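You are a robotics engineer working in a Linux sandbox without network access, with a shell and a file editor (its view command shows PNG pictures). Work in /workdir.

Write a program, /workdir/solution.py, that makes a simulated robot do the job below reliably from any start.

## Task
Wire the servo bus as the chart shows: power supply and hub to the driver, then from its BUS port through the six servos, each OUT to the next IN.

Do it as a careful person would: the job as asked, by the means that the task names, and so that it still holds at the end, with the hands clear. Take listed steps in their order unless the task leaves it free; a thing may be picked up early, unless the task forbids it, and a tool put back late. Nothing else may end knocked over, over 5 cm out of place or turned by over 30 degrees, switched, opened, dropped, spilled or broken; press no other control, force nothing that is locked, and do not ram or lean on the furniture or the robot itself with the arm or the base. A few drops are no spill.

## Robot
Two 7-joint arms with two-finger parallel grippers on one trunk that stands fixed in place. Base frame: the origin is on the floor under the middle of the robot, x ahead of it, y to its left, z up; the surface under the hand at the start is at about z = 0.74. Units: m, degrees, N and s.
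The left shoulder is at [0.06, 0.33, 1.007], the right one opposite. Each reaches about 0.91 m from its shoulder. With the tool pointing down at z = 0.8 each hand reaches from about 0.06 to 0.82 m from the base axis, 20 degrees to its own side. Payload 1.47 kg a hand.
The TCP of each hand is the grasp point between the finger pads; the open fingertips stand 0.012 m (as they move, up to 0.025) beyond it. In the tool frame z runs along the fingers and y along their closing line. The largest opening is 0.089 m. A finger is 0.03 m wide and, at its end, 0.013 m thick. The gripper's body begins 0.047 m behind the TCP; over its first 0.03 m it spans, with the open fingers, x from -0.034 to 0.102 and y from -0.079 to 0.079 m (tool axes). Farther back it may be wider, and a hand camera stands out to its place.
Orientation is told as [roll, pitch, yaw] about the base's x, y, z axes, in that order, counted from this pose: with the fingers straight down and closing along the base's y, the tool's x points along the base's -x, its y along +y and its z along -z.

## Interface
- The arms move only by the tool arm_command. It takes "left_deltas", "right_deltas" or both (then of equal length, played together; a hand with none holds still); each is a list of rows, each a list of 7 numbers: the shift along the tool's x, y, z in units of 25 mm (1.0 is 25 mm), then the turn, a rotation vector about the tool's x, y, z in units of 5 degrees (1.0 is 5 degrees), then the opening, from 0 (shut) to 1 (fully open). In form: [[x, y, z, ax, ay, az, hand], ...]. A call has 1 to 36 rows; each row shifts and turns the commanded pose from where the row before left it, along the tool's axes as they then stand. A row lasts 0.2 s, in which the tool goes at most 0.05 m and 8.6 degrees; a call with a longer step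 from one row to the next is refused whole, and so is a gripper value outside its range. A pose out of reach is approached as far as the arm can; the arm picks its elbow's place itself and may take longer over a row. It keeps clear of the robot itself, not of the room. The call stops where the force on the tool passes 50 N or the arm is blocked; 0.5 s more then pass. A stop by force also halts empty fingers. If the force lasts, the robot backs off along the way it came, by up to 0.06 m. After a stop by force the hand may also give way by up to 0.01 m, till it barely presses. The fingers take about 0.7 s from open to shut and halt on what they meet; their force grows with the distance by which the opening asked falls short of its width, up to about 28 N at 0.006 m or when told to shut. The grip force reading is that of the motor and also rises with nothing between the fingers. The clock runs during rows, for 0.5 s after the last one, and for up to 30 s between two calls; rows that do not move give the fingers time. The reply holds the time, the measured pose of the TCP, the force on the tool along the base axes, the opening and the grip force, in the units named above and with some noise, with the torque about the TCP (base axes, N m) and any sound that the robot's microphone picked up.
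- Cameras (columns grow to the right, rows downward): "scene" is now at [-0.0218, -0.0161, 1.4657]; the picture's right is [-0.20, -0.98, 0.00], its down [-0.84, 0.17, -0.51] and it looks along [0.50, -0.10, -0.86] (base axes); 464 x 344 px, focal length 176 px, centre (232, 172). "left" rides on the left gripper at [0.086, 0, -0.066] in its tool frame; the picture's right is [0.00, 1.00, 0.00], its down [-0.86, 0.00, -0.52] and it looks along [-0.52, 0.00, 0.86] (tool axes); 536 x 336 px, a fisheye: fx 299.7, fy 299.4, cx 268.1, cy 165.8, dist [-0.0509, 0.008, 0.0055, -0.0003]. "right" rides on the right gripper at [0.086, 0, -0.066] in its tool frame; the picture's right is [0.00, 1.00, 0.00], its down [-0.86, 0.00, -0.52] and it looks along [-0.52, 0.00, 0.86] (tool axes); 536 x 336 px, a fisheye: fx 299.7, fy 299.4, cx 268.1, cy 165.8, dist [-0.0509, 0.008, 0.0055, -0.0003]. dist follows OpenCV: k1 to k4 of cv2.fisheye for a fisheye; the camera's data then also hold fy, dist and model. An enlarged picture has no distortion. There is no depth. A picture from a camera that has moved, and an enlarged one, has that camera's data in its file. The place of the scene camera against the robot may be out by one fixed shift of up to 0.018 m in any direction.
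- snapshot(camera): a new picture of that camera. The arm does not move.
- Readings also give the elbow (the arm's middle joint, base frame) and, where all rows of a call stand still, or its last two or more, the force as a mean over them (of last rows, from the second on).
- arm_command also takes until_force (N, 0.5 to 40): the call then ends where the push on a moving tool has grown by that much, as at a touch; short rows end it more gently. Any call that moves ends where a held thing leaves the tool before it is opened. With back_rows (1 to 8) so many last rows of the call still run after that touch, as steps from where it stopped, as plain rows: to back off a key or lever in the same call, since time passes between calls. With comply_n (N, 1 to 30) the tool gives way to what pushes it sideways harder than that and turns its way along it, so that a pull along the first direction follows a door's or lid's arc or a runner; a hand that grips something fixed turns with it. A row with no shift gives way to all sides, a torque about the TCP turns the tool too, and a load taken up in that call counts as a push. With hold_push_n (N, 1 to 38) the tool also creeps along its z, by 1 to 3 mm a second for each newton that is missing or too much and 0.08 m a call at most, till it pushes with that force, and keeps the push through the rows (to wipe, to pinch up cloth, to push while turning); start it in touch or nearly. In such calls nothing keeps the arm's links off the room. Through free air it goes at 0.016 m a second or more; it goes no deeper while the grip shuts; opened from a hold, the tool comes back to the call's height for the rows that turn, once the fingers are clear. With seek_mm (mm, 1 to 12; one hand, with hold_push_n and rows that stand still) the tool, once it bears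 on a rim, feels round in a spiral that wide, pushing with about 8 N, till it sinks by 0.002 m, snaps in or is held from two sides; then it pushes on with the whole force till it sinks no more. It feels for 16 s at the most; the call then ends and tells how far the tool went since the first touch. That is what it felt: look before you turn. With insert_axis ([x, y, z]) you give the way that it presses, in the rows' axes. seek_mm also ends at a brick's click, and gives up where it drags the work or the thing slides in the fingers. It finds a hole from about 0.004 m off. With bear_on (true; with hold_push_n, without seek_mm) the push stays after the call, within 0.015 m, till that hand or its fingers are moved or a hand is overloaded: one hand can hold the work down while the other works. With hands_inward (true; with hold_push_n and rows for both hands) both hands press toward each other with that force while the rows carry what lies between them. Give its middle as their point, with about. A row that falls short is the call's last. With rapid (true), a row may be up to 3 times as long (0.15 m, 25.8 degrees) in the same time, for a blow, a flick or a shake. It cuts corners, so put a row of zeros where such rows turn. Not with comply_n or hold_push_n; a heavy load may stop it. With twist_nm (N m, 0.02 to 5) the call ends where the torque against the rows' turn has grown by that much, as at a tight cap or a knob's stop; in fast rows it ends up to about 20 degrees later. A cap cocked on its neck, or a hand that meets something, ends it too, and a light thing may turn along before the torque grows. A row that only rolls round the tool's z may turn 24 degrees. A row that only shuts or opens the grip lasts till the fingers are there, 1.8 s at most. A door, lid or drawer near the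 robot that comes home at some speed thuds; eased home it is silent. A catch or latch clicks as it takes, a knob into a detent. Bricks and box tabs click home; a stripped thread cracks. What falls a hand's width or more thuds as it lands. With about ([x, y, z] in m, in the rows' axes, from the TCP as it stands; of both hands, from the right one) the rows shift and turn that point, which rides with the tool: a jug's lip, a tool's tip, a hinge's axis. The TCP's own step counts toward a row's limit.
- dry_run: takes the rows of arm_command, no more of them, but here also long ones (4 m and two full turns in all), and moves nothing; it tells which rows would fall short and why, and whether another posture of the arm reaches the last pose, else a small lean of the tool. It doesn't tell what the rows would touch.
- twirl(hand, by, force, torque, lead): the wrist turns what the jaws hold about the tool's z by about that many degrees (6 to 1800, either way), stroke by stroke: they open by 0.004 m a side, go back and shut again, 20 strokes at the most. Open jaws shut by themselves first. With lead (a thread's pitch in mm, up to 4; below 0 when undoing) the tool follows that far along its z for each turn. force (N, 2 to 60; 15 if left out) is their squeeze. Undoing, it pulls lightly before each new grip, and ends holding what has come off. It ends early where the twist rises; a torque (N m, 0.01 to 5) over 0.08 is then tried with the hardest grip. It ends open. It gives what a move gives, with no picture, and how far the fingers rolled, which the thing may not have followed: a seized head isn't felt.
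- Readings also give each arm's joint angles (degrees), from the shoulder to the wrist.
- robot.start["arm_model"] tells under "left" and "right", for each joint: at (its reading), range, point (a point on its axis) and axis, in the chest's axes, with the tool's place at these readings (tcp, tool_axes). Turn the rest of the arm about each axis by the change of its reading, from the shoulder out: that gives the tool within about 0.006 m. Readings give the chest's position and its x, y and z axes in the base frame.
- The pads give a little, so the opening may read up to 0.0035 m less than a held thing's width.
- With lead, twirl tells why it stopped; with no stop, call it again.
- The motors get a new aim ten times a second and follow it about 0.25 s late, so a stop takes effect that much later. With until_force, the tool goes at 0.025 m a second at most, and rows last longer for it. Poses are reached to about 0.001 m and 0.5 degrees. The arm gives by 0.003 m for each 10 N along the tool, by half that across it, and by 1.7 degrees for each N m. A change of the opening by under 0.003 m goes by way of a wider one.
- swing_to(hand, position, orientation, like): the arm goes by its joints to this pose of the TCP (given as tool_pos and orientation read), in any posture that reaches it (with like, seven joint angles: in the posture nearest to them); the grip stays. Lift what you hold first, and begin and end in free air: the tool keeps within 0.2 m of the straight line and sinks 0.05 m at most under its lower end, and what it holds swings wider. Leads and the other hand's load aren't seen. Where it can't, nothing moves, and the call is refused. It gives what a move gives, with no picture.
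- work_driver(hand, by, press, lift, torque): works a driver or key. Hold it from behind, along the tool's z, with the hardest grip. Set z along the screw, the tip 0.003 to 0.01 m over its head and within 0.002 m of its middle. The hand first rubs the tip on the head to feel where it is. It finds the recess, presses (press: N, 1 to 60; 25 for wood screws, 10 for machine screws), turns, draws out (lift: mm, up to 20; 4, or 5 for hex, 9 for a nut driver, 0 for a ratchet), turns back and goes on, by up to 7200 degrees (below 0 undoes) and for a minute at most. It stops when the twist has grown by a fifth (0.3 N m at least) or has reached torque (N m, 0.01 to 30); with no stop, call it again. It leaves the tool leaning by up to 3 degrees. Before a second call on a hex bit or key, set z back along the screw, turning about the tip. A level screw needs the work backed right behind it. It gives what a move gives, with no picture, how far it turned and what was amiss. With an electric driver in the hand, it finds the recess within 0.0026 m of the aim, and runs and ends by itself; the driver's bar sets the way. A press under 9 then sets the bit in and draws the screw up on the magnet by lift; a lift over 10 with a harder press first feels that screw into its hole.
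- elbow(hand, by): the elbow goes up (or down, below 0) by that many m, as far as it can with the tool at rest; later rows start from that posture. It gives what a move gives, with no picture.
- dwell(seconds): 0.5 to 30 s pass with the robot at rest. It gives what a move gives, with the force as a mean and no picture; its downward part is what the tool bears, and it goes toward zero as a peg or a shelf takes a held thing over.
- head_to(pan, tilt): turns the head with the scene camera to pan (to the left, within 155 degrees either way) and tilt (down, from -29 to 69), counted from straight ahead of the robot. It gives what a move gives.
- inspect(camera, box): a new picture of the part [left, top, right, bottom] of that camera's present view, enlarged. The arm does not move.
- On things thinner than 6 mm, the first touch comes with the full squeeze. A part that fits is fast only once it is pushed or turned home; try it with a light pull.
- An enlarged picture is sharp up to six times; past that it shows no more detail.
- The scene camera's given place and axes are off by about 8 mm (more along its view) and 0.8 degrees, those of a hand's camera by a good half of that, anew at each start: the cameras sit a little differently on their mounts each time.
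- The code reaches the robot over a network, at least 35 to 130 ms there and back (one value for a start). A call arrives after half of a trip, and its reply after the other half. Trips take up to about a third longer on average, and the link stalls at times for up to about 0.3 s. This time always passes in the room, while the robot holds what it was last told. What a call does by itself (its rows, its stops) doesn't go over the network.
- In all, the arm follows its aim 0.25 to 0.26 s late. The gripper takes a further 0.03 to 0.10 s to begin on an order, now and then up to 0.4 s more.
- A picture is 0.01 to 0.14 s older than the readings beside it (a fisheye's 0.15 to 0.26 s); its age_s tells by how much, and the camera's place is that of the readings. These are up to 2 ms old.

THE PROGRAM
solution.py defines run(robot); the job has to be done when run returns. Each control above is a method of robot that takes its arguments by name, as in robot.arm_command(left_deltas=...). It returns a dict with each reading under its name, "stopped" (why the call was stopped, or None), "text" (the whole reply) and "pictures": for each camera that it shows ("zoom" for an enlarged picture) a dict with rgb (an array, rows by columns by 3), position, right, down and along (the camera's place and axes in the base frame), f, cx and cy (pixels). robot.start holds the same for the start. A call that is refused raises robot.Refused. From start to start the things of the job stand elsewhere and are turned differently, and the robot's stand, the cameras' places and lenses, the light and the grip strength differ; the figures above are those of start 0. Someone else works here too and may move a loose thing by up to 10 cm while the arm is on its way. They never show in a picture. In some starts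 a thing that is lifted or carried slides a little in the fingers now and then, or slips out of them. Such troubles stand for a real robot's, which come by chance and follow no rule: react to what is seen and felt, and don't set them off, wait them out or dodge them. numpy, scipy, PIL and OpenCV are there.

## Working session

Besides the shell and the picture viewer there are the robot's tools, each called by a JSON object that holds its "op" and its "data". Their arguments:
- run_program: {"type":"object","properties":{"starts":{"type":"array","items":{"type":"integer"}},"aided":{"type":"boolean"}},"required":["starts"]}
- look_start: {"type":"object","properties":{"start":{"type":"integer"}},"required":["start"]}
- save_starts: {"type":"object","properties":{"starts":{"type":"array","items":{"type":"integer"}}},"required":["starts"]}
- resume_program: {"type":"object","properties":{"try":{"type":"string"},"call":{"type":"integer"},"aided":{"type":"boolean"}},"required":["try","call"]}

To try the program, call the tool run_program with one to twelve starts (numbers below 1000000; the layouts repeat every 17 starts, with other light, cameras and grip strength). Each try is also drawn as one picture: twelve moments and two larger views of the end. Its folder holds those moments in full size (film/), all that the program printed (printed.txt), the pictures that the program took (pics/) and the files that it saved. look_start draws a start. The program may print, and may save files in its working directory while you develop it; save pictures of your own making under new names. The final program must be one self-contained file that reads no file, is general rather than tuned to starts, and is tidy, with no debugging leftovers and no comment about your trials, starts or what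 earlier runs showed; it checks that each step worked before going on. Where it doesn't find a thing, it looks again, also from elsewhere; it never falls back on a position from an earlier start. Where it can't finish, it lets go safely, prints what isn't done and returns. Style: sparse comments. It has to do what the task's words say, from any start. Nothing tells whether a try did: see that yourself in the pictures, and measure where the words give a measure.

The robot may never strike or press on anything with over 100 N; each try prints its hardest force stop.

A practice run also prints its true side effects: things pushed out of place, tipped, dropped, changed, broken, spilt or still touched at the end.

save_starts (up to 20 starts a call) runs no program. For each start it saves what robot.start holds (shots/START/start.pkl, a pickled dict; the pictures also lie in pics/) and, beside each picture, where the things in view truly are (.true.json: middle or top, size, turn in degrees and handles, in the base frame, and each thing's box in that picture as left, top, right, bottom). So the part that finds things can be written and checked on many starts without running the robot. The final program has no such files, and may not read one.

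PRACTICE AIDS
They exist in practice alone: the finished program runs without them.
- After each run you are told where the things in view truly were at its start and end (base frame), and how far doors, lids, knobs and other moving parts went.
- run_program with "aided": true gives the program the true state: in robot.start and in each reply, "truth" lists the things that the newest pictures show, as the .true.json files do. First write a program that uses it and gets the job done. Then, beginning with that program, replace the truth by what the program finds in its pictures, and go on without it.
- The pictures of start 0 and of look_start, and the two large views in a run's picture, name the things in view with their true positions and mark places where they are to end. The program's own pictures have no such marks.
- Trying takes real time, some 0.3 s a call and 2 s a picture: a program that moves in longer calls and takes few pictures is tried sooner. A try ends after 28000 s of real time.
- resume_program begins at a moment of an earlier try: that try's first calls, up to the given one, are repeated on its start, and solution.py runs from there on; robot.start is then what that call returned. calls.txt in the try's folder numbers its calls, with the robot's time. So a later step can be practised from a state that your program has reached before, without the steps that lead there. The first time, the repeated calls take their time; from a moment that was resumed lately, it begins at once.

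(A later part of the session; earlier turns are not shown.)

```bash
cd /workdir; cp tmp/final_032.py solution.py; sed -n 1,400p src/e_job.py
```

```text
HOVER = 0.10
STAND_OFF = 0.010
LOW_CARRY = 0.024
HIGH_CARRY = PORT_HEIGHT + 0.02
CROSS_LIMIT = 0.22


def demands(hand, stops):
    """How far these poses take the hand across the middle, and its least and greatest turn outward."""
    turns = [SIDE[hand] * np.degrees(np.arctan2(-R[1, 0], -R[0, 0])) for _, R in stops]
    return max(-SIDE[hand] * p[1] for p, _ in stops), min(turns), max(turns)


def effort(hand, stops):
    across, least, _ = demands(hand, stops)
    return int(across > 0.1) + int(across > 0.15) + int(least < -50)


def grasp_pose(plug, pitch, tips):
    """The tool's pose round a plug, with the pads just behind the body's front and their lowest corner at height `tips`."""
    s, c = np.sin(np.radians(-pitch)), np.cos(np.radians(pitch))
    heading = euler(0, 0, plug.yaw)
    p = plug.p + heading[:, 0] * (0.008 - FINGER_REACH * s - 0.015 * c)
    p[2] = tips + FINGER_REACH * c + 0.015 * abs(s)
    return p, tool_axes(0, pitch, plug.yaw)


class Hold:
    """How a plug sits in the tool frame."""

    def __init__(self, plug, pose):
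        self.kind, self.p, self.R = plug.kind, pose[1].T @ (plug.p - pose[0]), pose[1].T @ plug.R

    def plug(self, pose):
        return Plug(self.kind, pose[0] + pose[1] @ self.p, pose[1] @ self.R)

    @property
    def nose_free(self):
        """Whether the fingers stay behind the body's front, so that the plug can go into a port."""
        return ([-0.015, 0, FINGER_REACH] - self.p) @ self.R[:, 0] < BODY_LENGTH / 2

    def pose(self, tip, yaw=0.0):
        """The tool's pose that puts the level plug's tip there."""
        pitch = np.clip(-Plug(self.kind, self.p, DOWN @ self.R).tilt, -30, 3)
        R = tool_axes(0, pitch, yaw)
        return tip - self.plug((np.zeros(3), R)).tip, R


class Job:
    def __init__(self, robot):
        self.rig, self.rail, self.bench, self.active = Rig(robot), None, None, None
        self.view, self.earlier, self.misses, self.untaken, self.unsure = None, [], [], None, set()
        self.sounds_known = self.uncrossings = self.searches = 0

    # Moving about

    def rest(self, hand, wound=1):
        return np.array([0.36, 0.40 * SIDE[hand], 1.10]), tool_axes(yaw=10 * wound * SIDE[hand])

    def wound(self, hand):
        return 1 if self.rig.state[hand + "_joint angles"][6] < 0 else -1

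    def contorted(self, hand):
        """Whether the shoulder is near its limits, or the wrist is flipped, which takes the elbow close to the trunk."""
        joints = self.rig.state[hand + "_joint angles"]
        return (np.abs(joints[:3]) > [150, 75, 150]).any() or joints[5] < 0

    def route(self, hand, p, R):
        """Up, across and down."""
        (here, axes), level = self.rig.aim[hand], self.rail.table + HOVER
        stops = [(np.r_[here[:2], level], axes)] if here[2] < level - 0.002 else []
        return stops + ([(np.r_[p[:2], level], R)] if p[2] < level - 0.002 else []) + [(p, R)]

    def park(self, hand):
        joint = self.rig.state[hand + "_joint angles"][6]
        yaw = self.rig.state[hand + "_orientation"][2]
        wound = self.wound(hand) if abs(joint) > 90 or abs(yaw) < 30 else np.sign(yaw * SIDE[hand])
        if not self.go(hand, *self.rest(hand, wound)):
            self.rig.move(hand, *self.rest(hand, wound), until_force=8)
        if self.active == hand:
            self.active = None

    def use(self, hand):
        if self.active not in (None, hand):
            self.park(self.active)
        self.active = hand

    def rewind(self, hand, wound):
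        self.park(hand)
        self.active = hand
        p, _ = self.rest(hand)
        try:
            self.rig.call("swing_to", hand=hand, position=p.tolist(), orientation=[0, 0, 10 * wound * SIDE[hand]], like=POSTURES[wound])
        except self.rig.robot.Refused:
            return
        self.rig.aim[hand] = self.rig.pose(hand)
        note("rewound", hand, wound, self.rig.state[hand + "_joint angles"])  #dbg

    def ready(self, hand, stops):
        """Whether the hand can go through these poses and up again, if need be from another posture."""
        across, least, most = demands(hand, stops)
        if across > CROSS_LIMIT:
            return False
        self.use(hand)
        suited = not self.contorted(hand) and (least > -50 if self.wound(hand) > 0 else least < -30)
        p, R = stops[-1]
        rise = (np.r_[p[:2], max(p[2], self.rail.table + HOVER + 0.01)], R)
        postures = [-1, 1] if least < -50 else [1] if most > 40 else [1, -1]
        for wound in [None, *postures] if suited else postures:
            if wound:
                self.rewind(hand, wound)
            if self.rig.reaches(hand, [*self.route(hand, *stops[0]), *stops[1:], rise]):
                return True
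        return False

    def go(self, hand, p, R, **options):
        return self.rig.follow({hand: self.route(hand, p, R)}, **options)

    def hands_for(self, y):
        first = self.active if self.active and SIDE[self.active] * y > -0.04 else "left" if y > 0 else "right"
        return sorted(HANDS, key=lambda h: h != first)

    # Finding the rail

    def driver_guesses(self):
        """Rough places of the driver, from each camera and then with the head turned."""
        for camera in ("scene", *HANDS):
            yield find_driver(self.rig.snapshot(camera))
        for pan, tilt in ((0, 50), (25, 50), (-25, 50), (0, 35), (0, 65)):
            self.rig.call("head_to", pan=pan, tilt=tilt)
            yield find_driver(self.rig.snapshot("scene"))

    def close_in(self, guess):
        """Looks down on the driver till it lies where it is expected, and then at its ports."""
        for _ in range(3):
            self.rail = Rail(self.rig, guess)
            guess = find_driver(self.overview(guess[1], "left").picture)
            note("guess", self.rail.origin * 1000, "->", None if guess is None else guess * 1000)  #dbg
            if guess is None:
                return False
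            if np.linalg.norm(guess - self.rail.origin) < 0.03:
                self.rail = Rail(self.rig, guess)
                return self.calibrate("left", "driver USB", 95)
        return False

    def find_rail(self):
        rig = self.rig
        rig.width = dict.fromkeys(HANDS, FULL_OPEN)
        rig.follow({h: [self.rest(h, self.wound(h))] for h in HANDS})
        for guess in self.driver_guesses():
            if guess is not None:
                if self.close_in(guess):
                    break
                self.park("left")
        else:
            raise Trouble("the driver was not found")
        self.feel_table("left")
        name = min((n for n in PORTS if n.startswith("servo")), key=lambda n: abs(self.rail.port(n)[1] + 0.2))
        if not (self.calibrate("right", name, 60) or self.calibrate("right", name, 80)):
            raise Trouble("the servos' ports were not found")
        self.bench = Bench(self.rail)

    def calibrate(self, hand, name, half):
        """Looks at one device's ports from several sides; goes close only once they were seen."""
        rig, rail, seen = self.rig, self.rail, 0
        views = [(-20, 0, -0.08, 0.10, 0.028), (-35, 25, -0.07, 0.08, 0.018), (-30, -20, -0.07, 0.08, 0.012),
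                 (-3, -15, -0.055, 0.09, 0.012), (-8, 30, -0.06, 0.09, 0.008), (-20, 0, -0.055, 0.04, 0.005)]
        for index, (pitch, yaw, x, z, span) in enumerate(views):
            if seen < index - 2:
                return False
            names = rail.group(name)
            target = np.mean([rail.port(n) for n in names], 0)
            poses = [(target - R @ [x, 0, z], R) for R in (tool_axes(0, pitch, k * yaw * SIDE[hand]) for k in (1, 0.5, 0, -0.6))]
            self.use(hand)
            if self.contorted(hand):
                self.rewind(hand, 1)
            pose = next((pose for pose in poses if rig.reaches(hand, [pose])), None)
            if pose is None and not seen and self.ready(hand, poses[:1]):
                pose = poses[0]
            if pose and rig.move(hand, *pose, settle=5):
                seen += rail.observe(hand, rig.zoom(hand, target, half), names, span if seen else 0.028)
        return seen >= 4

    def feel_table(self, hand):
        rig, rail = self.rig, self.rail
        board = self.overview(rail.port("hub USB")[1], hand)
        room = cv2.distanceTransform(((board.clutter < 0.5) & board.on_table).astype(np.uint8), cv2.DIST_L2, 3) * board.res
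        score = np.minimum(room, 0.05) - 0.1 * np.linalg.norm((board.grid - rail.port("hub USB") + 0.12 * AHEAD)[..., :2], axis=-1)
        score[board.grid[..., 0] > rail.origin[0] - 0.07] = -1
        spot = board.grid[np.unravel_index(score.argmax(), score.shape)]
        rig.width[hand] = 0.015
        above = (np.r_[spot[:2], rail.table + FINGER_REACH + 0.012], tool_axes())
        if self.ready(hand, [above]) and self.go(hand, *above, settle=4):
            if not rig.shift(hand, -0.02 * UP, step=0.001, until_force=3):
                level = rig.pose(hand)[0][2] - FINGER_REACH + 0.0001 * max(rig.force(hand)[2], 0)
                note("table", level, rail.table)  #dbg
                if abs(level - rail.table) < 0.0035:
                    rail.felt = level
                    rail.fit()

    # Looking at the leads

    def overview(self, y, hand=None, back=0.0):
        rig, rail = self.rig, self.rail
        for hand in 2 * ([hand] if hand else self.hands_for(y)):
            rig.width[hand] = FULL_OPEN
            for pitch, aside in ((16, 0), (12, 0), (8, 0.02), (4, 0.04), (0, 0.07), (-4, 0.1)):
                R = tool_axes(0, pitch, 0)
                eye = np.array([rail.origin[0] - 0.215 - back - 0.004 * (16 - pitch), y + aside * SIDE[hand], rail.table + 0.355])
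                p = eye - R @ rig.lens[hand][1]
                if rig.stretch(hand, p, R) < FULL_STRETCH:
                    break
            if self.ready(hand, [(p, R)]) and self.go(hand, p, R, settle=3):
                face = rail.origin[0]
                return Board(rig.snapshot(hand), rail, [face - 0.36, y - 0.27], [face + 0.03, y + 0.27], 0.001, rig.fingers(hand))
        raise Trouble("no hand gets a view of the leads")

    def survey(self, link, y=None, back=0.0):
        """Looks at the leads before this link's ports, or elsewhere along the rail; traces the link before it too."""
        links = LINKS[max(LINKS.index(link) - 1, 0):LINKS.index(link) + 2]
        view = Survey(self.bench, self.overview(self.bench.middle(link) if y is None else y, back=back), links, self.earlier)
        self.earlier = view.loose
        if self.untaken:
            view.recount(self.untaken)
        return view

    # Handling a plug

    def carry_route(self, start, hold, goal, height):
        level = self.rail.table + height
        p, R = hold.pose(goal.tip, goal.yaw)
        return [(start[0] + UP * (level - hold.plug(start).p[2]), start[1]), (p + UP * (level - goal.tip[2]), R), (p, R)]

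    def before_port(self, name):
        plug = self.bench.in_port(name)
        return Plug(plug.kind, plug.p - (NOSES[plug.kind][0] + STAND_OFF) * AHEAD, plug.R, port=name)

    def plan(self, plug, goal):
        """A hand and a pitch with which the plug can be taken and brought to the goal."""
        rig, rail, options = self.rig, self.rail, []
        for hand in self.hands_for((plug.p[1] + 2 * goal.p[1]) / 3):
            for pitch in (0, -4, -8, -12, -16):
                p, R = grasp_pose(plug, pitch, plug.p[2] - 0.003)
                hold = Hold(plug, (p, R))
                stops = [(np.r_[p[:2], rail.table + HOVER], R), (p, R), *self.carry_route((p, R), hold, goal, HIGH_CARRY)]
                if goal.port:
                    stops.append(hold.pose(rail.port(goal.port) + 0.012 * AHEAD))
                clearance = min(rail.clearance(*s, BODIES[plug.kind][0] + 0.009) for s in stops[:3])
                if max(rig.stretch(hand, *s) for s in stops) < FULL_STRETCH and clearance > 0.0005:
                    options.append((hand, pitch, stops))
                    break
        options.sort(key=lambda o: (self.misses.count((o[0], goal.port)), effort(o[0], o[2]) + (o[1] < -8)))
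        return next(((hand, pitch) for hand, pitch, stops in options if self.ready(hand, stops)), None)

    def close_look(self, hand, plug):
        rig = self.rig
        picture = rig.zoom(hand, plug.p, 75)
        board = Board(picture, self.rail, plug.p - 0.055, plug.p + 0.055, 0.0004, rig.fingers(hand))
        found = board.match(plug.kind, board.maps_without(plug.kind), plug.p, 0.01, plug.yaw + np.arange(-16, 17, 4))
        fitted = refine(picture, found, [0.0015, 0.001, 0.0015, 6, 6, 3])
        note("close", found.p * 1000, found.yaw, found.score, "fit", (fitted.p - found.p) * 1000, np.degrees(rotvec_of(found.R.T @ fitted.R)), fitted.score, "covered", covered(picture, fitted), "beside", board.beside(fitted))  #dbg
        debug_fit(picture, fitted)  #dbg
        return (fitted, board) if found.score > 0.5 else (None, board)

    def land(self, hand, p, R, slack):
        """Lowers the fingers to a pose, or to within `slack` of it."""
        rig, above = self.rig, p + 0.014 * UP
        if rig.aim[hand][0][2] < above[2] + 0.01 or rig.move(hand, above, R, step=0.005, settle=0, until_force=3.5):
            rig.move(hand, p, R, step=0.002, until_force=3.5)
        off = rig.pose(hand)[0] - p
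        landed = np.linalg.norm(off[:2]) < 0.005 and off[2] < slack
        if landed and rig.state["stopped"]:
            rig.shift(hand, 0.001 * UP)
        return landed

    def come_down(self, hand, p, R, slack):
        self.rig.move(hand, np.r_[p[:2], self.rail.table + HOVER - 0.008], R, settle=1)
        return self.land(hand, p, R, slack)

    def shove(self, hand, plug, p, R, slack, landings, short):
        """Lands further back or ahead and slides up to the plug, or to `short` ahead of it, shoving aside what lies by it.
        Returns the plug as it then lies, if enough of it is between the fingers."""
        rig, ahead = self.rig, euler(0, 0, plug.yaw)[:, 0]
        for offset in landings:
            q = p + offset * ahead
            if self.rail.clearance(q, R, rig.width[hand]) > 0.002:
                note("LAND", (q - p) @ ahead)  #dbg
                above = rig.aim[hand][0] + 0.01 * UP
                rig.follow({hand: [(above, R), (np.r_[q[:2], above[2]], R)]}, step=0.005, settle=0, until_force=4)
                if self.land(hand, q, R, slack):
                    break
        else:
            return None
        past = np.clip(offset, 0, short)
        for _ in range(3):
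            if not rig.move(hand, np.r_[(p + past * ahead)[:2], rig.aim[hand][0][2]], R, step=0.004, settle=3, until_force=4):
                return None
            picture = rig.zoom(hand, plug.point(-0.006), 75)
            seen = max((refine(picture, Plug(plug.kind, plug.point(x), plug.R), [0.001, 0.002, 0.002, 2, 2, 4], flanks=0.0)
                        for x in np.arange(-0.02, 0.011, 0.005)), key=lambda fit: fit.score)
            moved = ahead @ (picture.at_height(picture.project(seen.p), plug.p[2]) - plug.p)
            note("shoved", moved * 1000, seen.score)  #dbg
            debug_fit(picture, seen)  #dbg
            p, plug = p + moved * ahead, Plug(plug.kind, plug.p + moved * ahead, plug.R)
            if seen.score < 0.68 or short or not 0.0015 < abs(moved) < 0.008:
                break
        return plug if seen.score > 0.68 and -0.008 < past - moved < 0.026 else None

    def clasp(self, hand, plug):
        """Shuts the fingers on the plug. Returns how it sits in the hand."""
        rig = self.rig
        rig.grip(hand, 0.0)
        if not self.holding(hand, plug.kind):
            rig.grip(hand, min(rig.opening(hand) + 0.006, 0.03))
            return None
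        p, R = rig.pose(hand)
        level = Plug(plug.kind, plug.p - R[:, 1] * (R[:, 1] @ (plug.p - p)), euler(0, plug.tilt, rig.state[hand + "_orientation"][2]))
        return Hold(level, (p, R))

    def take(self, hand, view, plug, pitch, tangled):
        """Looks at a loose plug from close by and grips it, with no other cable between the fingers.
        A tangled one may be gripped by its front end."""
        rig, rail = self.rig, self.rail
        rig.width[hand] = 0.026
        p, R = grasp_pose(plug, pitch, rail.table)
        if not self.go(hand, np.r_[p[:2], rail.table + HOVER], R, settle=3):
            return None
        plug, board = self.close_look(hand, plug)
        if plug is None or self.bench.blocked(plug):
            return None
        if (covered(board.picture, plug) > 0.03 or plug.score < 0.65) and self.bench.tries(plug) < 2:
            return None
        plug.R = plug.R @ euler(0, -2.5, 0)
        pitch += max(plug.tilt, -12) if plug.tilt < -6 else 0
        width, low = BODIES[plug.kind][0], grasp_pose(plug, pitch, rail.table + 0.003)
        gap = next((g for g in (0.005, 0.0035, 0.0025) if board.beside(plug, g) < 8 and rail.clearance(*low, width + 2 * g) > 0), None)
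        rig.width[hand], tips = width + 2 * (gap or 0.0035), 0.003 if gap else 0.0048
        p, R = grasp_pose(plug, pitch, rail.table + tips)
        if not self.come_down(hand, p, R, 0.0075 - tips):
            plug = self.shove(hand, plug, p, R, 0.0075 - tips, view.landings(plug, board, tangled), 0.018 * tangled)
        hold = plug and self.clasp(hand, plug)
        if hold and plug.tip[0] > rail.origin[0] - 0.014:
            rig.shift(hand, (rail.origin[0] - 0.016 - plug.tip[0]) * AHEAD, step=0.004, until_force=4)
        if hold and gap != 0.005:
            rig.shift(hand, 0.016 * UP, step=0.005, until_force=4)
            hold, good, _ = self.check_hold(hand, hold)
            if not good:
                self.set_down(hand)
                return None
        return hold

    def holding(self, hand, kind):
        return -0.0025 < self.rig.opening(hand) - BODIES[kind][0] < 0.0015

    def carry(self, hand, hold, goal, height=HIGH_CARRY):
        """Brings the plug to the goal, or until its cable catches on something."""
        rig = self.rig
        *across, last = self.carry_route(rig.aim[hand], hold, goal, height)
        if not rig.follow({hand: across}, step=0.005, settle=0, until_force=4):
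            return False
        return rig.move(hand, *last, step=0.005, settle=3, until_force=4) or not goal.port

    def check_hold(self, hand, hold):
        """How the plug really sits in the hand, and whether it is held alone."""
        rig = self.rig
        expected = hold.plug(rig.pose(hand))
        picture = rig.zoom(hand, expected.point(0.005), 55)
        plug = refine(picture, expected, [0.001, 0.001, 0.003, 0.5, 7, 0.5], flanks=0.0)
        note("hold", hold.p * 1000, "->", Hold(plug, rig.pose(hand)).p * 1000, "tilt", expected.tilt, plug.tilt, plug.score, "covered", covered(picture, plug))  #dbg
        debug_fit(picture, plug)  #dbg
        good = self.holding(hand, hold.kind) and plug.score > 0.55 and covered(picture, plug) < 0.08
        return Hold(plug, rig.pose(hand)), good, picture

    def depth(self, hand, hold, port):
        """How far the plug still is from the bottom of the port."""
        return NOSES[hold.kind][0] - (hold.plug(self.rig.pose(hand)).tip - port)[0]

    def push_home(self, hand, hold, port):
        """Pushes the plug into the port. Returns whether it snapped."""
        rig, since = self.rig, len(self.rig.sounds)
        rig.shift(hand, (self.depth(hand, hold, port) + 0.012) * AHEAD, step=0.002, until_force=15)
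        note("pushed", (hold.plug(rig.pose(hand)).tip - port) * 1000, "of", NOSES[hold.kind][0] * 1000)  #dbg
        return rig.heard("snap", since)

    def feel_home(self, hand):
        """Feels round for the opening while pushing. Returns whether the plug snapped."""
        rig, since = self.rig, len(self.rig.sounds)
        rig.call("arm_command", **{hand + "_deltas": [[0.0] * 7] * 3}, hold_push_n=16, seek_mm=4,
                 insert_axis=(rig.pose(hand)[1].T @ AHEAD).tolist())
        rig.aim[hand] = rig.pose(hand)
        note("sought", rig.pose(hand)[0] * 1000, rig.state["stopped"])  #dbg
        return rig.heard("snap", since)

    def stands_pull(self, hand, hold, port):
        rig, since = self.rig, len(self.rig.sounds)
        if self.depth(hand, hold, port) > 0.0015:
            return False
        rig.move(hand, rig.pose(hand)[0] - 0.006 * AHEAD, step=0.0005, until_force=5)
```

```bash
cd /workdir; sed -n 400,780p src/e_job.py
```

```text
        rig.move(hand, rig.pose(hand)[0] - 0.006 * AHEAD, step=0.0005, until_force=5)
        note("pulled", self.depth(hand, hold, port) * 1000, rig.state["stopped"])  #dbg
        return bool(rig.state["stopped"]) and self.depth(hand, hold, port) < 0.0015 and not rig.heard("pop", since)

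    def back_out(self, hand, hold, port):
        way = NOSES[hold.kind][0] - self.depth(hand, hold, port) + STAND_OFF
        self.rig.shift(hand, -way * AHEAD, step=0.003, settle=3, until_force=25)

    def sight(self, hand, hold, name):
        """How the plug sits in the hand, None if badly, and where the port's rim is. Steps back if the plug hides the rim."""
        port = self.rail.port(name)
        for look in range(3):
            if look:
                self.rig.shift(hand, -0.005 * AHEAD, step=0.005, settle=3, until_force=8)
            hold, good, picture = self.check_hold(hand, hold)
            offset, sure = peak(rim_scores(picture, hold.kind, port, 0.0035, 1e-4), 1e-4)
            note("rim", offset * 1000, sure)  #dbg
            if sure > 0.45 or not good:
                return hold if good else None, port + offset
        return hold, port

    def insert(self, hand, hold, name):
        """Brings the plug from before its port home."""
        rig = self.rig
        for attempt in range(3):
            hold, port = self.sight(hand, hold, name)
            if not hold:
                break
            p, R = hold.pose(port - 0.004 * AHEAD)
            rig.move(hand, p + 0.5 * (rig.aim[hand][0] - rig.pose(hand)[0]), R, step=0.004, settle=1, until_force=8)
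            if self.push_home(hand, hold, port):
                return True
            if (attempt > 0 or self.depth(hand, hold, port) < 0.004) and self.feel_home(hand):
                return True
            if attempt == 2 and self.stands_pull(hand, hold, port):
                return True
            self.back_out(hand, hold, port)
            rig.move(hand, *hold.pose(port - STAND_OFF * AHEAD), step=0.005, settle=3, until_force=8)
        return False

    def let_go(self, hand):
        """Opens a little, and further if the plug turns and stays pinched."""
        rig = self.rig
        for _ in range(4):
            rig.grip(hand, min(rig.opening(hand) + 0.004, FULL_OPEN))
            if rig.opening(hand) < rig.width[hand] + 0.0015:
                break

    def set_down(self, hand):
        rig = self.rig
        rig.move(hand, np.r_[rig.aim[hand][0][:2], self.rail.table + FINGER_REACH + 0.003], step=0.005, until_force=4)
        self.let_go(hand)

    def put_down(self, hand, hold, goal, height=HIGH_CARRY):
        rig = self.rig
        if rig.opening(hand) > 0.006 and not self.carry(hand, hold, goal, height) and rig.opening(hand) > 0.006:
            self.ease(hand)
            return self.set_down(hand)
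        self.let_go(hand)

    def ease(self, hand):
        """Gives way to a cable that pulls at the hand."""
        rig = self.rig
        for _ in range(3):
            pull = rig.force(hand) * [1, 1, 0]
            p, R = rig.pose(hand)
            p = p + 0.012 * unit(pull)
            if np.linalg.norm(pull) < 1.5 or self.rail.clearance(p, R, rig.opening(hand)) < 0.012:
                break
            note("EASE", pull)  #dbg
            rig.move(hand, p, R, step=0.005, settle=3, until_force=3)

    def withdraw(self, hand):
        """A little back and then straight up, so that no cable stays hooked on a finger."""
        rig, level = self.rig, self.rail.table + HOVER + 0.01
        p, R = rig.pose(hand)
        if p[2] < level - 0.015 and self.rail.clearance(p, R, rig.opening(hand)) < 0.01:
            rig.move(hand, p - 0.003 * AHEAD, step=0.003, settle=1)
        for _ in range(4):
            p = rig.aim[hand][0]
            if p[2] > level - 0.015 or rig.move(hand, np.r_[p[:2], level], step=0.005, until_force=4):
                break
            if rig.state["stopped"]:
                note("HOOKED")  #dbg
                self.ease(hand)
                if rig.pose(hand)[0][2] > self.rail.table + PORT_HEIGHT + FINGER_REACH + 0.01:
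                    rig.grip(hand, 0.008)

    def tow(self, view, plug):
        """Pinches the plug's cable where there is room and draws the plug clear along the table."""
        rig, rail = self.rig, self.rail
        for piece, pull in view.towing_moves(plug)[:8]:
            options = []
            for hand, pitch in itertools.product(self.hands_for(piece.p[1]), (0, -10)):
                p, R = grasp_pose(piece, pitch, rail.table)
                stops = [(np.r_[p[:2], rail.table + 0.075], R), (p, R), (p + 0.003 * UP, R), (p + np.r_[pull, 0.003], R)]
                if max(rig.stretch(hand, *s) for s in stops) < FULL_STRETCH and min(rail.clearance(*s, 0.016) for s in stops) > 0.001:
                    options.append((hand, stops))
            for hand, stops in sorted(options, key=lambda o: effort(*o)):
                if self.ready(hand, stops):
                    note("=== tow", plug.p * 1000, plug.yaw, "at", piece.p * 1000, piece.yaw, "by", pull * 1000)  #dbg
                    self.bench.tried.append(piece)
                    self.drag(hand, stops)
                    return True
        return False

    def drag(self, hand, stops):
        rig, (above, (p, R), *way) = self.rig, stops
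        rig.width[hand] = 0.016
        if self.go(hand, *above, settle=2):
            rig.move(hand, p - 0.002 * UP, R, step=0.004, until_force=3)
        if np.linalg.norm(rig.pose(hand)[0] - p) < 0.005:
            rig.grip(hand, 0.0)
            if 0.001 < rig.opening(hand) < 0.009 and not rig.follow({hand: way}, step=0.005, until_force=3):
                rig.shift(hand, 0.015 * unit(way[0][0] - rig.aim[hand][0]), step=0.005, until_force=3)
            rig.grip(hand, 0.014)
        self.withdraw(hand)

    def bring(self, view, plug, goal):
        """Takes the plug to a spot or into a port. One that cannot be taken is towed clear instead."""
        bench, tries = self.bench, self.bench.tries(plug)
        note("=== plug", plug.p * 1000, plug.yaw, "->", goal.port or goal.p * 1000, "trapped", view.trapped(plug), "tries", tries)  #dbg
        for other in view.loose:
            if np.linalg.norm(other.p - plug.p) < 0.025 and bench.tries(other) < tries and not view.trapped(other):
                return self.bring(view, other, view.free_spot(other))
        towing = tries % 3 != 2 if view.trapped(plug) else tries % 2
        if not (towing and self.tow(view, plug)):
            for place in () if bench.blocked(plug) else view.stages(plug, goal):
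                plan = self.plan(plug, place)
                if plan:
                    if place is not goal: note("=== stage", place.p * 1000, place.yaw)  #dbg
                    self.pick_and_place(view, plug, place, *plan)
                    break
            else:
                if not towing:
                    self.tow(view, plug)
        bench.tried.append(plug)

    def pick_and_place(self, view, plug, goal, hand, pitch):
        hold = self.take(hand, view, plug, pitch, plug.crossed and not goal.port)
        self.untaken = None if hold else plug
        if not hold: note("FAIL take")  #dbg
        if hold and goal.port and not hold.nose_free:
            note("=== front grip")  #dbg
            goal = view.free_spot(plug)
        if hold and not goal.port:
            way = np.linspace(plug.p, goal.p, 20)
            self.put_down(hand, hold, goal, LOW_CARRY if view.board.read(view.wired, way, 1.0).min() > 0.03 else HIGH_CARRY)
        elif hold and self.carry(hand, hold, goal) and self.insert(hand, hold, goal.port):
            self.bench.seated.add(goal.port)
            self.bench.tested.add(goal.port)
            self.let_go(hand)
        elif hold:
            note("FAIL insert")  #dbg
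            self.misses.append((hand, goal.port))
            self.lay_aside(hand, hold, goal.port, view.free_spot(plug))
        self.withdraw(hand)

    # Checking the plugs in their ports

    def look_at_seats(self, names):
        """The plug that sits in each of one device's ports, None for an empty port. Leaves out those it cannot make out."""
        rig, rail, found = self.rig, self.rail, {}
        middle = np.mean([rail.port(n) for n in names], 0)
        for hand, pitch in itertools.product(self.hands_for(middle[1]), (0, -10, -20)):
            pose = (np.r_[middle[0] - 0.04, middle[1], rail.table + HOVER + 0.005], tool_axes(0, pitch, 0))
            if len(found) == len(names) or rig.stretch(hand, *pose) > FULL_STRETCH or not self.ready(hand, [pose]):
                continue
            rig.width[hand] = FULL_OPEN
            self.go(hand, *pose, settle=4)
            picture = rig.zoom(hand, middle - 0.015 * AHEAD, int(50 + 1800 * abs(rail.port(names[0])[1] - middle[1])))
            for name in set(names) - set(found):
                plug = plug_in_port(picture, self.bench.in_port(name))
                rim = peak(rim_scores(picture, PORTS[name][0], rail.port(name), 0.002, 1e-4), 1e-4)[1]
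                if plug:
                    plug.p = picture.at_height(picture.project(plug.point(0.011)), rail.port(name)[2]) - 0.011 * plug.R[:, 0]
                if plug and plug.score > 0.65 or rim > 0.5:
                    found[name] = plug if plug and plug.score > 0.65 else None
                note("seat", name, *(((self.bench.in_port(name).p - plug.p) * 1000, "yaw", plug.yaw, "tilt", plug.tilt, "score", plug.score) if plug else ()), "rim", rim)  #dbg
                debug_fit(picture, plug or self.bench.in_port(name), name)  #dbg
        return found

    def grip_seated(self, plug):
        """Grips a plug in its port, the further back the more it sits askew."""
        place = Plug(plug.kind, plug.point(-0.018 * abs(plug.R[1, 0])), euler(0, 0, plug.yaw))
        plan = self.plan(place, self.before_port(plug.port))
        if not plan:
            return None, None
        hand, pitch = plan
        self.rig.width[hand] = BODIES[plug.kind][0] + 0.005
        p, R = grasp_pose(place, pitch, plug.p[2] - 0.002)
        self.go(hand, np.r_[p[:2], self.rail.table + HOVER], R)
        hold = self.come_down(hand, p, R, 0.003) and self.clasp(hand, Plug(plug.kind, plug.p, place.R))
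        if not hold:
            self.withdraw(hand)
        return hand, hold

    def lay_aside(self, hand, hold, name, spot=None):
        """Lays down a plug from before this port. One that has left the fingers may still sit in the port."""
        plug = self.bench.in_port(name)
        self.bench.seated.discard(name)
        if not self.holding(hand, hold.kind):
            self.unsure.add(name)
        aside = 0.0 if any(name == link[0] for link in LINKS) else -0.03
        self.put_down(hand, hold, spot or Plug(plug.kind, np.r_[plug.p[:2] + [-0.14, aside], self.rail.table + 0.006], plug.R))
        self.withdraw(hand)

    def reseat(self, plug):
        note("=== reseat", plug.port)  #dbg
        port = self.rail.port(plug.port)
        hand, hold = self.grip_seated(plug)
        if not hold:
            return
        out = np.clip(self.depth(hand, hold, port), 0.001, 0.006)
        self.rig.move(hand, *hold.pose(port + (NOSES[plug.kind][0] - out) * AHEAD), step=0.001, until_force=10)
        if not (self.push_home(hand, hold, port) or self.stands_pull(hand, hold, port)):
            self.back_out(hand, hold, port)
            if not self.insert(hand, hold, plug.port):
                return self.lay_aside(hand, hold, plug.port)
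        self.let_go(hand)
        self.withdraw(hand)
        self.bench.seated.add(plug.port)
        self.bench.tested.add(plug.port)

    def reclaim(self, names):
        """Looks for a plug that left the fingers at one of these ports, and pushes it home. Returns whether there was one."""
        for name in sorted(self.unsure.intersection(names)):
            note("=== reclaim", name)  #dbg
            plug = self.look_at_seats([name]).get(name)
            if plug:
                self.reseat(plug)
                return True
            self.unsure.discard(name)
        return False

    def check_seats(self):
        """Looks at every plug that was seated; pushes loose ones home, and forgets those that are gone."""
        bench = self.bench
        if self.rig.heard("pop", self.sounds_known):
            bench.tested.clear()
        self.sounds_known = len(self.rig.sounds)
        groups = {tuple(n for n in self.rail.group(name) if n in bench.seated) for name in bench.seated}
        for names in sorted(groups, key=lambda g: -PORTS[g[0]][1]):
            for _ in range(3):
                plugs = self.look_at_seats(names)
                bench.seated -= {n for n in plugs if not plugs[n]}
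                loose = [p for p in plugs.values() if p and not bench.home(p)]
                for plug in loose:
                    self.reseat(plug)
                names = [p.port for p in loose if p.port in bench.seated]
                if not names:
                    break

    # Wiring

    def confirm(self, link):
        """Follows the cable from one of the link's ports to the other. A plug of the wrong lead is pulled out again."""
        bench, against = self.bench, 0
        after = LINKS[min(LINKS.index(link) + 1, len(LINKS) - 1)]
        middle = bench.middle(link)
        for y, back in (((middle + 2 * bench.middle(after)) / 3, 0), (middle + 0.06, 0.02), (middle - 0.06, -0.03)):
            self.view = self.survey(link, y, back)
            if self.view.joined(link):
                return True
            against += any(p.mate and p.doubt < 0.3 for p in map(self.view.fixed.get, link))
        note("=== unconfirmed", link, against)  #dbg
        return against < 2

    def clear(self, view, link, inside):
        """Moves a plug out of the link's way. Looks for its mate first, so as not to cross their cable."""
        _, plug, spot = min((view.clearing_move(p, link, inside) for p in inside), key=lambda move: move[0])
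        if not plug.mate:
            closer = self.survey(link, plug.p[1])
            same = [p for p in closer.loose if p.kind == plug.kind and p.mate and np.linalg.norm(p.p - plug.p) < 0.008]
            note("=== second look", plug.p * 1000, len(same))  #dbg
            if same:
                view, (_, plug, spot) = closer, closer.clearing_move(same[0], link, same + closer.intruders(link))
        self.bring(view, plug, spot)

    def uncross(self, view, lead):
        """Takes one plug over to its own side; they take turns, as only the upper one comes free."""
        self.uncrossings += 1
        plug = lead[self.uncrossings % 2]
        note("=== uncross", self.uncrossings)  #dbg
        self.bring(view, plug, view.free_spot(plug))

    def step(self, link, shuffling):
        """One move toward wiring this link."""
        bench, y = self.bench, self.bench.middle(link)
        if self.untaken:
            y = np.clip(y, self.untaken.p[1] - 0.12, self.untaken.p[1] + 0.12)
        view, self.view = self.view or self.survey(link, y), None
        lead = view.lead_for(link)
        inside = [p for p in view.intruders(link, lead or ()) if bench.tries(p) < 3 and (lead or p.kind != kind_of(link))]
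        if inside and shuffling:
            return self.clear(view, link, inside)
        for aside in (0.06, -0.12, 0.28, -0.36, 0.52, -0.6, 0.76):
            y = bench.middle(link) + aside
            if not lead and bench.middle(LINKS[-1]) - 0.13 < y < bench.middle(LINKS[0]) + 0.2:
                view = self.survey(link, y, 0.04)
                lead = view.lead_for(link)
        if not lead:
            self.searches += 1
            if self.searches > 5:
                raise Trouble(f"no lead was found for {link[0]} to {link[1]}")
            return self.check_seats()
        if len(lead) == 1:
            return self.bring(view, lead[0], self.before_port(next(n for n in link if n not in bench.seated)))
        stuck = [p for p in lead if view.trapped(p)]
        if stuck and shuffling:
            return self.bring(view, stuck[0], view.free_spot(stuck[0]))
        if lead[0].crossed and self.uncrossings < 6:
            return self.uncross(view, lead)
        first = view.first_plug(lead, link)
        if not first and shuffling:
            return self.bring(view, lead[1], view.staging_spot(lead[1], link))
        plug, name = first or (lead[0], link[0])
        self.bring(view, plug, self.before_port(name))

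    def wire(self, link):
        bench, self.uncrossings, self.searches = self.bench, 0, 0
        for move in range(24):
            missing = [n for n in link if n not in bench.seated]
            if not (move < 18 and self.reclaim(missing)):
                self.step(link, shuffling=move < 12)
            if self.rig.heard("pop", self.sounds_known):
                self.check_seats()
            if link in bench.wired():
                if self.confirm(link):
                    return
                self.view = None
                hand, hold = self.grip_seated(bench.in_port(missing[0]))
                if hold:
                    self.back_out(hand, hold, self.rail.port(missing[0]))
                    self.lay_aside(hand, hold, missing[0])
        raise Trouble(f"{link[0]} to {link[1]} could not be plugged in")

    def wire_all(self):
        for _ in range(len(LINKS) + 6):
            todo = [link for link in LINKS if link not in self.bench.wired()]
            if not todo:
                self.check_seats()
                if len(self.bench.wired()) == len(LINKS):
                    return
            else:
                if LINKS[LINKS.index(todo[0]):] != todo:
                    self.view = None
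                self.wire(todo[0])

    def finish(self):
        """Sets down whatever is held and takes both hands away."""
        self.view = None
        for hand in sorted(HANDS, key=lambda h: h != self.active) if self.rail else ():
            if self.rig.width[hand] == 0:
                self.set_down(hand)
            self.withdraw(hand)
            self.park(hand)


def run(robot):
    job = Job(robot)
    for _ in range(2):
        try:
            if not job.bench:
                job.find_rail()
            job.wire_all()
            break
        except Exception as trouble:
            note(_tb.format_exc())  #dbg
            print(f"Interrupted: {trouble}.")
        finally:
            job.finish()
    for link in LINKS:
        if not job.bench or link not in job.bench.wired():
            print(f"Not wired: {link[0]} to {link[1]}.")
```

```bash
cd /workdir; cat src/d_layout.py; cat src/z_lost.py; cat ev.sh ev2.sh lg.sh
```

```text
LOOP_DEPTHS = {"power": 0.145, "usb": 0.165, "servo": 0.125}


def relu(x):
    return np.maximum(x, 0)


def kind_of(link):
    return PORTS[link[0]][0]


class Bench:
    """What is known of the wiring so far."""

    def __init__(self, rail):
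        self.rail, self.seated, self.tested, self.loops, self.tried = rail, set(), set(), {}, []

    def wired(self):
        return [link for link in LINKS if self.seated.issuperset(link)]

    def in_port(self, name):
        return Plug(PORTS[name][0], self.rail.port(name) - AHEAD * BODY_LENGTH / 2, np.eye(3), 1.0, name)

    def home(self, plug):
        """Whether a plug seen in its port sits straight and fully in."""
        gap = (self.in_port(plug.port).p - plug.p)[0]
        return abs(plug.yaw) < 5 and gap < (0.0035 if plug.port in self.tested else 0.002)

    def middle(self, link):
        return float(np.mean([self.rail.port(n)[1] for n in link]))

    def loop(self, link):
        """The outline of the link's lead: as seen, or else as it is likely to hang."""
        a, b = (self.rail.port(n)[:2] for n in link)
        if link in self.loops and link in self.wired():
            return np.vstack([a, b, self.loops[link]])
        t = np.linspace(0.01, np.pi - 0.01, 20)[:, None]
        depth = 0.03 + (LOOP_DEPTHS[kind_of(link)] - 0.03) * np.sin(t) ** 0.7
        return np.vstack([a, b, (a + b) / 2 + (a - b) / 2 * np.cos(t) - [1, 0] * depth])

    def overhang(self, plug, names, length=0.036):
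        """The distance from the fingers round this plug to what stands `length` out of these ports."""
        if not names:
            return np.inf
        points = np.array([self.rail.port(n) - d * AHEAD for n in names for d in np.linspace(0, length, 12)])
        x, y, _ = ((points - plug.p) @ euler(0, 0, plug.yaw)).T
        return float(np.hypot(relu(abs(x + 0.007) - 0.015), relu(abs(y) - 0.033)).min() - 0.007)

    def blocked(self, plug):
        return self.overhang(plug, self.seated) < 0.001

    def tries(self, plug):
        return sum(plug.kind == t.kind and plug.lies_as(t, 0.008) for t in self.tried)


class Survey:
    """What one overview shows, and which move is best on it."""

    def __init__(self, bench, board, links, earlier):
        self.bench, self.board, self.face = bench, board, bench.rail.origin[0]
        self.fixed = {n: bench.in_port(n) for link in links for n in link if n in bench.seated}
        self.loose = []
        for kind in BODIES:
            missing = sum(n not in bench.seated for link in LINKS for n in link if kind_of(link) == kind)
            plugs = board.plugs(kind, [bench.in_port(n) for n in bench.seated]) if missing else []
            plugs = sorted(plugs, key=lambda p: 0.04 * bench.tries(p) - p.score)[:missing]
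            ends = [p for p in self.fixed.values() if p.kind == kind] + plugs
            board.pair(ends, earlier)
            if kind != "servo" and len(ends) == 2 and not ends[0].mate and min(p.score for p in ends) > 0.56:
                for a, b in (ends, ends[::-1]):
                    a.mate, a.side = b, 1 if a.p[1] > b.p[1] else -1
            self.loose += [p for p in plugs if p.mate or p.score > 0.62]
        for link in links:
            if self.joined(link) and len(self.fixed[link[0]].path) > 30:
                bench.loops[link] = self.raised(self.fixed[link[0]])
        self.wired = board.outside([bench.loop(link) for link in bench.wired()])
        spots = board.grid[::12, ::12, :2].reshape(-1, 2)
        depth, along = self.face - spots[:, 0], spots[:, 1] - bench.rail.origin[1]
        self.spots = spots[(depth > 0.04) & (depth < 0.21) & (along < 0.3) & (along > -0.66)]
        debug_board(self)  #dbg

    def recount(self, untaken):
        """A plug that a failed try only pushed along, and left crowded, keeps its count of tries."""
        near = [p for p in self.loose if p.kind == untaken.kind and np.linalg.norm(p.p - untaken.p) < 0.035]
        plug = min(near, key=lambda p: np.linalg.norm(p.p - untaken.p), default=None)
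        if plug and self.board.beside(plug) > 30:
            self.bench.tried += [plug] * (self.bench.tries(untaken) - self.bench.tries(plug))

    def joined(self, link):
        return all(n in self.fixed for n in link) and self.fixed[link[0]].mate is self.fixed[link[1]]

    def raised(self, plug):
        """A wired lead's path, allowing for how high it hangs."""
        eye, sag = self.board.picture.position, 0.008 if plug.kind == "servo" else 0.028
        rise = PORT_HEIGHT - 0.006 - sag * np.sin(np.linspace(0, np.pi, len(plug.path)))[:, None] ** 2
        return plug.path + (eye[:2] - plug.path) * rise / (eye[2] - self.board.z)

    def margin(self, plug, field):
        return float(self.board.read(field, np.array([plug.point(x) for x in (-0.022, -0.008, 0.006, 0.018)]), 1.0).min())

    def trapped(self, plug):
        """Whether the plug cannot be lifted without taking a plugged-in cable along."""
        if self.bench.blocked(plug) or self.margin(plug, self.wired) < 0.008:
            return True
        hanging = [self.raised(p)[:len(p.path) - 15] for p in self.fixed.values() if p.mate and not p.mate.port]
        return any(np.linalg.norm(path - plug.point(x)[:2], axis=1).min() < 0.011 for path in hanging for x in (-0.018, -0.005, 0.008))

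    def landings(self, plug, board, tangled):
        """Where else along the plug the fingers may come down, first where least lies in their way."""
        offsets = (0.010, 0.018, 0.026, 0.036) if tangled else (-0.012, -0.022, -0.032, 0.014, 0.026)
        places = {d: Plug(plug.kind, plug.point(d), plug.R) for d in offsets}
        free = [d for d, place in places.items() if not self.trapped(place)]
        return sorted(free, key=lambda d: board.beside(places[d], 0.0035) + 1000 * abs(d))[:3]

    def intruders(self, link, lead=()):
        zone = self.board.outside([self.bench.loop(link)])
        return [p for p in self.loose if p not in lead and (self.margin(p, zone) < 0.02 or self.bench.overhang(p, link, 0.045) < 0.002)]

    def awkward(self, plug):
        return (0.04 * self.trapped(plug) + 0.02 * self.bench.tries(plug) + 0.0001 * min(self.board.beside(plug), 150)
                + 0.1 * min(covered(self.board.picture, plug), 0.2))

    def lead_for(self, link):
        """The loose plugs that are to go into this link's ports, the left one first."""
        bench = self.bench
        for name in link:
            if name in bench.seated:
                mate = self.fixed[name].mate
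                return (mate,) if mate and not mate.port else None
        inside, options = self.intruders(link), []
        for plug in self.loose:
            if plug.kind == kind_of(link) and plug.mate and not plug.mate.port and plug.side > 0:
                lead = (plug, plug.mate)
                way = np.mean([np.linalg.norm(p.p - bench.in_port(n).p) for p, n in zip(lead, link)])
                left = (plug.p[1] + plug.mate.p[1]) / 2 - bench.middle(link)
                cost = 0.2 * way - 0.25 * min(left, 0.05) + 0.1 * plug.doubt + sum(self.awkward(p) - 0.03 * (p in inside) for p in lead)
                options.append((cost, lead))
        return min(options, key=lambda o: o[0])[1] if options else None

    def first_plug(self, lead, link):
        """The plug and port to begin with, such that the other plug stays free; None if the lead lies badly for both."""
        options = []
        for (plug, name), mate in zip(zip(lead, link), lead[::-1]):
            port = self.bench.in_port(name).p
            apart = np.linalg.norm((mate.p - port)[:2])
            place = port + (mate.p - port) * min(1, (0.62 * CABLES[plug.kind] + 0.02) / apart)
            place[0] += 0.15 * relu(min(port[0] - plug.p[0], port[0] - place[0]))
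            after = Plug(plug.kind, place, mate.R)
            if (abs(plug.p[1] - port[1]) < 0.25 and plug.side * (port[1] - place[1]) > 0.02 and self.bench.overhang(after, [name]) > 0.002
                    and self.margin(after, self.wired) > (0.02 if plug.side > 0 else 0.055)):
                crowd = relu(0.05 - self.board.read(self.room(plug), place[None] - [0, 0.02 * plug.side, 0], 1.0)[0])
                options.append((self.awkward(plug) + 0.5 * crowd + 0.005 * (plug.side < 0), plug, name))
        return min(options, key=lambda o: o[0])[1:] if options else None

    def room(self, plug):
        """Each cell's distance from everything but this plug's lead."""
        board = self.board
        clutter = (((board.clutter > 0.4) | ~board.seen) & (board.grid[..., 0] > self.face - 0.275)).astype(np.uint8)
        clutter[:, [0, -1]] = 1
        for p in filter(None, (plug, plug.mate)):
            for line, width in ((board.flatten(np.array([p.point(-TAIL), p.tip])), 20), (p.path, 9)):
                cv2.polylines(clutter, [board.cells(line)[:, ::-1].astype(np.int32)], False, 0, width)
        return cv2.distanceTransform(1 - clutter, cv2.DIST_L2, 3) * board.res

    def spot_costs(self, plug, links):
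        """What it costs to lay the plug at each spot, which should be clear of these links' loops."""
        read, spots, room = self.board.read, self.spots, self.room(plug)
        zone = self.board.outside([self.bench.loop(link) for link in links])
        travel = np.linalg.norm(spots - plug.p[:2], axis=1)
        way = plug.p[:2] + np.linspace(0.1, 1, 40)[:, None, None] * (spots - plug.p[:2])
        behind = spots - np.linspace(0.03, 0.11, 12)[:, None, None] * [1, 0]
        clear = np.minimum(read(zone, spots + [0.018, 0], 1.0), read(zone, spots - [0.02, 0], 1.0))
        return (0.003 + 0.04 * travel + relu(0.03 - read(room, spots - [0.005, 0])) + 0.02 * (read(room, behind) < 0.006).mean(0)
                + 0.4 * travel * (read(room, way) < 0.005).mean(0) + 5 * relu(np.where(spots[:, 0] > self.face - 0.08, 0.05, 0.03) - clear))

    def lying_at(self, plug, spot):
        return Plug(plug.kind, np.r_[spot, self.bench.rail.table + BODIES[plug.kind][1] / 2], np.eye(3))

    def free_spot(self, plug, near=None):
        costs = self.spot_costs(plug, self.bench.wired()) + (self.spots[:, 0] > self.face - 0.075)
        if near:
            costs += 0.1 * abs(self.spots[:, 1] - near.p[1])
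        if plug.mate:
            apart = self.spots - plug.mate.p[:2]
            costs += relu(np.linalg.norm(apart, axis=1) - 0.65 * CABLES[plug.kind]) + relu(0.045 - plug.side * apart[:, 1])
        return self.lying_at(plug, self.spots[costs.argmin()])

    def stages(self, plug, goal):
        """The goal, and then places on the way there, in case no hand can make the whole move."""
        yield goal
        for spot, yaw in ((self.free_spot(plug, goal), 0), (self.free_spot(plug), 0), (self.free_spot(plug), plug.yaw / 2)):
            if np.linalg.norm(spot.p - plug.p) > 0.03 or abs(yaw - plug.yaw) > 20:
                yield Plug(plug.kind, spot.p, euler(0, 0, yaw))

    def staging_spot(self, plug, link):
        """Where the lead's right plug should lie while its left one is plugged in."""
        x, y = self.spots.T
        way = np.linalg.norm(self.spots - plug.p[:2], axis=1)
        aside = y - self.bench.rail.port(link[1])[1] + 0.015
        costs = (self.spot_costs(plug, self.bench.wired()) + 0.3 * abs(aside) + (x > self.face - 0.08)
                 + 0.5 * (way > 0.12) * relu(x - self.face + 0.165) + relu(way - 0.45) + relu(y - plug.mate.p[1] + 0.045))
        return self.lying_at(plug, self.spots[costs.argmin()])

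    def clearing_move(self, plug, link, inside):
        """The cost of laying this plug's lead clear of the link's loop, and the plug and spot to begin with."""
        bench = self.bench
        later = [other for other in LINKS[LINKS.index(link) + 1:] if kind_of(other) == plug.kind] or [link]
        links = bench.wired() + LINKS[:max(LINKS.index(later[0]), LINKS.index(link) + 1)]
        lead = sorted([plug] + [plug.mate] * bool(plug.mate and not plug.mate.port), key=lambda p: -p.side)
        places, costs = [], []
        for p in lead:
            goal = bench.middle(later[0]) - 0.025 + 0.024 * p.side
            places.append(np.vstack([p.p[:2], self.spots]))
            costs.append(np.r_[1.0 * (p in inside), self.spot_costs(p, links)] + 0.03 * abs(places[-1][:, 1] - goal))
        if len(lead) == 1:
            k = 1 + costs[0][1:].argmin()
            return costs[0][k] + 0.03 + self.awkward(plug), plug, self.lying_at(plug, places[0][k])
        apart = places[0][:, None] - places[1]
        total = (costs[0][:, None] + costs[1] + 5 * relu(0.042 - apart[..., 1]) + 0.05 * relu(apart[..., 1] - 0.06)
                 + 0.03 * abs(apart[..., 0]) + 5 * relu(np.linalg.norm(apart, axis=2) - 0.55 * CABLES[plug.kind]))
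        total[0, 0] = np.inf
        i, j = np.unravel_index(total.argmin(), total.shape)
        moves = [(min(apart[a, b, 1], 0.05) - self.awkward(lead[n]), lead[n], places[n][k])
                 for n, k, a, b in ((0, i, i, 0), (1, j, 0, j)) if k]
        _, first, spot = max(moves, key=lambda m: m[0])
        return total[i, j] + self.awkward(first), first, self.lying_at(first, spot)

    def towing_moves(self, plug):
        """Pieces of the plug's cable that can be pinched, the best first, each with the pull that frees the plug."""
        board, bench, path, options = self.board, self.bench, plug.path, []
        lengths = np.linalg.norm(self.spots - plug.p[:2], axis=1)
        costs = self.spot_costs(plug, bench.wired()) + (lengths < 0.04) + (self.spots[:, 0] > self.face - 0.075)
        for i in range(3, min(len(path) - 3, 36)):
            away = unit(path[i + 3] - path[i - 3])
            if away @ plug.R[:2, 0] > 0.4:
                break
            R = euler(0, 0, (np.degrees(np.arctan2(away[1], away[0])) + 90) % 180 - 90)
            piece = Plug(plug.kind, np.r_[path[i], board.z] + 0.007 * R[:, 0], R)
            pulls = self.spots - plug.p[:2]
            total = costs + (0.01 + 0.002 * i) * (1 - unit(pulls) @ away) + relu(self.face - 0.28 - path[i, 0] - pulls[:, 0])
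            if plug.mate and plug.mate.port:
                free = CABLES[plug.kind] - 0.004 * i - 0.05
                total += 3 * relu(np.linalg.norm(path[i] + pulls - plug.mate.point(-TAIL - 0.03)[:2], axis=1) - free)
            crowd = board.area(board.clutter, piece, (-0.024, 0.010), (0.0045, 0.018))
            cost = (0.0002 * crowd + 0.0005 * i + 0.00005 * abs(piece.yaw) + 0.03 * bench.tries(piece)
                    + 3 * relu(0.02 - self.margin(piece, self.wired)))
            if not bench.blocked(piece):
                options.append((cost + total.min(), piece, pulls[total.argmin()]))
        return [o[1:] for o in sorted(options, key=lambda o: o[0])]

_insert, _wire = Job.insert, Job.wire
_S = {"done": set(), "links": 0}
def _insert2(self, hand, hold, name):
    rig = self.rig
    if name in _S["done"]:
        return _insert(self, hand, hold, name)
    _S["done"].add(name)
    R = np.random.default_rng(int(abs(self.rail.origin[0]) * 1e7) + len(_S["done"]))
    mode = R.choice(["half", "half", "full"])
    if mode == "full":
        note("=== INJECT full", name)
        if not _insert(self, hand, hold, name): return False
    else:
        out = R.uniform(0.0025, NOSES[hold.kind][0] - 0.002)
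        note("=== INJECT half", name, round(out * 1000, 1))
        hold, port = self.sight(hand, hold, name)
        if not hold: return False
        p, A = hold.pose(port - 0.004 * AHEAD)
        rig.move(hand, p + 0.5 * (rig.aim[hand][0] - rig.pose(hand)[0]), A, step=0.004, settle=1, until_force=8)
        rig.shift(hand, (self.depth(hand, hold, port) - out) * AHEAD, step=0.001, until_force=8)
        note("=== left at", self.depth(hand, hold, port) * 1000)
    self.let_go(hand)
    rig.shift(hand, 0.016 * UP, step=0.004, until_force=5)
    rig.grip(hand, 0.0)
    rig.shift(hand, -0.015 * AHEAD, step=0.004, until_force=5)
    return False
def _wire2(self, link):
    _S["links"] += 1
    if _S["links"] > 5:
        self.check_seats(); note("=== END", sorted(self.bench.seated))
        raise _Cap()
    _wire(self, link)
Job.insert, Job.wire = _insert2, _wire2
#!/bin/bash
# ev.sh run : event summary
grep -E "===|FAIL|heard|Stopped|Not wired|CRASH|Error|REFUSED|rewound|sought|Trace|File|EASE|HOOKED|pulled|LAND" runs/$1/printed.txt | sed -E 's/\/p[0-9]+ [0-9]+s//; s/([0-9]{2,})\.[0-9]+/\1/g; s/ 74[0-9]\]/]/g; s/([0-9]\.[0-9])[0-9]+/\1/g; s/ trapped False//; s/ tries 0//; s/=== //; s/rewound ([a-z]+ -?1).*/rewound \1/' | cut -c1-${2:-130} | awk '/heard: snap/{printf " SNAP"; next} /rewound/{printf " RW"; next} {printf "\n%s",$0}'; echo
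#!/bin/bash
# ev2.sh run : only the unusual events
./ev.sh $1 ${2:-110} | sed 's/ RW//g' | awk '/SNAP$/ && /plug/ && !/tries|trapped/ {n++; next} /plug .*-> \[/ && !/tries|trapped/ {m++; last=$0; next} {if(last!="" && /FAIL|LAND/) print last; last=""; if($0!="") print} END{print "plain snaps", n, "plain moves", m}'
#!/bin/bash
# lg.sh run from to : compact log
sed -E 's/\/p[0-9]+ [0-9]+s//; s/ open 0\.0*/ o/; s/ +$//' runs/$1/printed.txt | awk -v a=${2:-0} -v b=${3:-99999} '{n=substr($1,2)+0; if ($1 !~ /^#/ || (n>=a && n<=b)) print}' | cut -c1-${4:-170}
```

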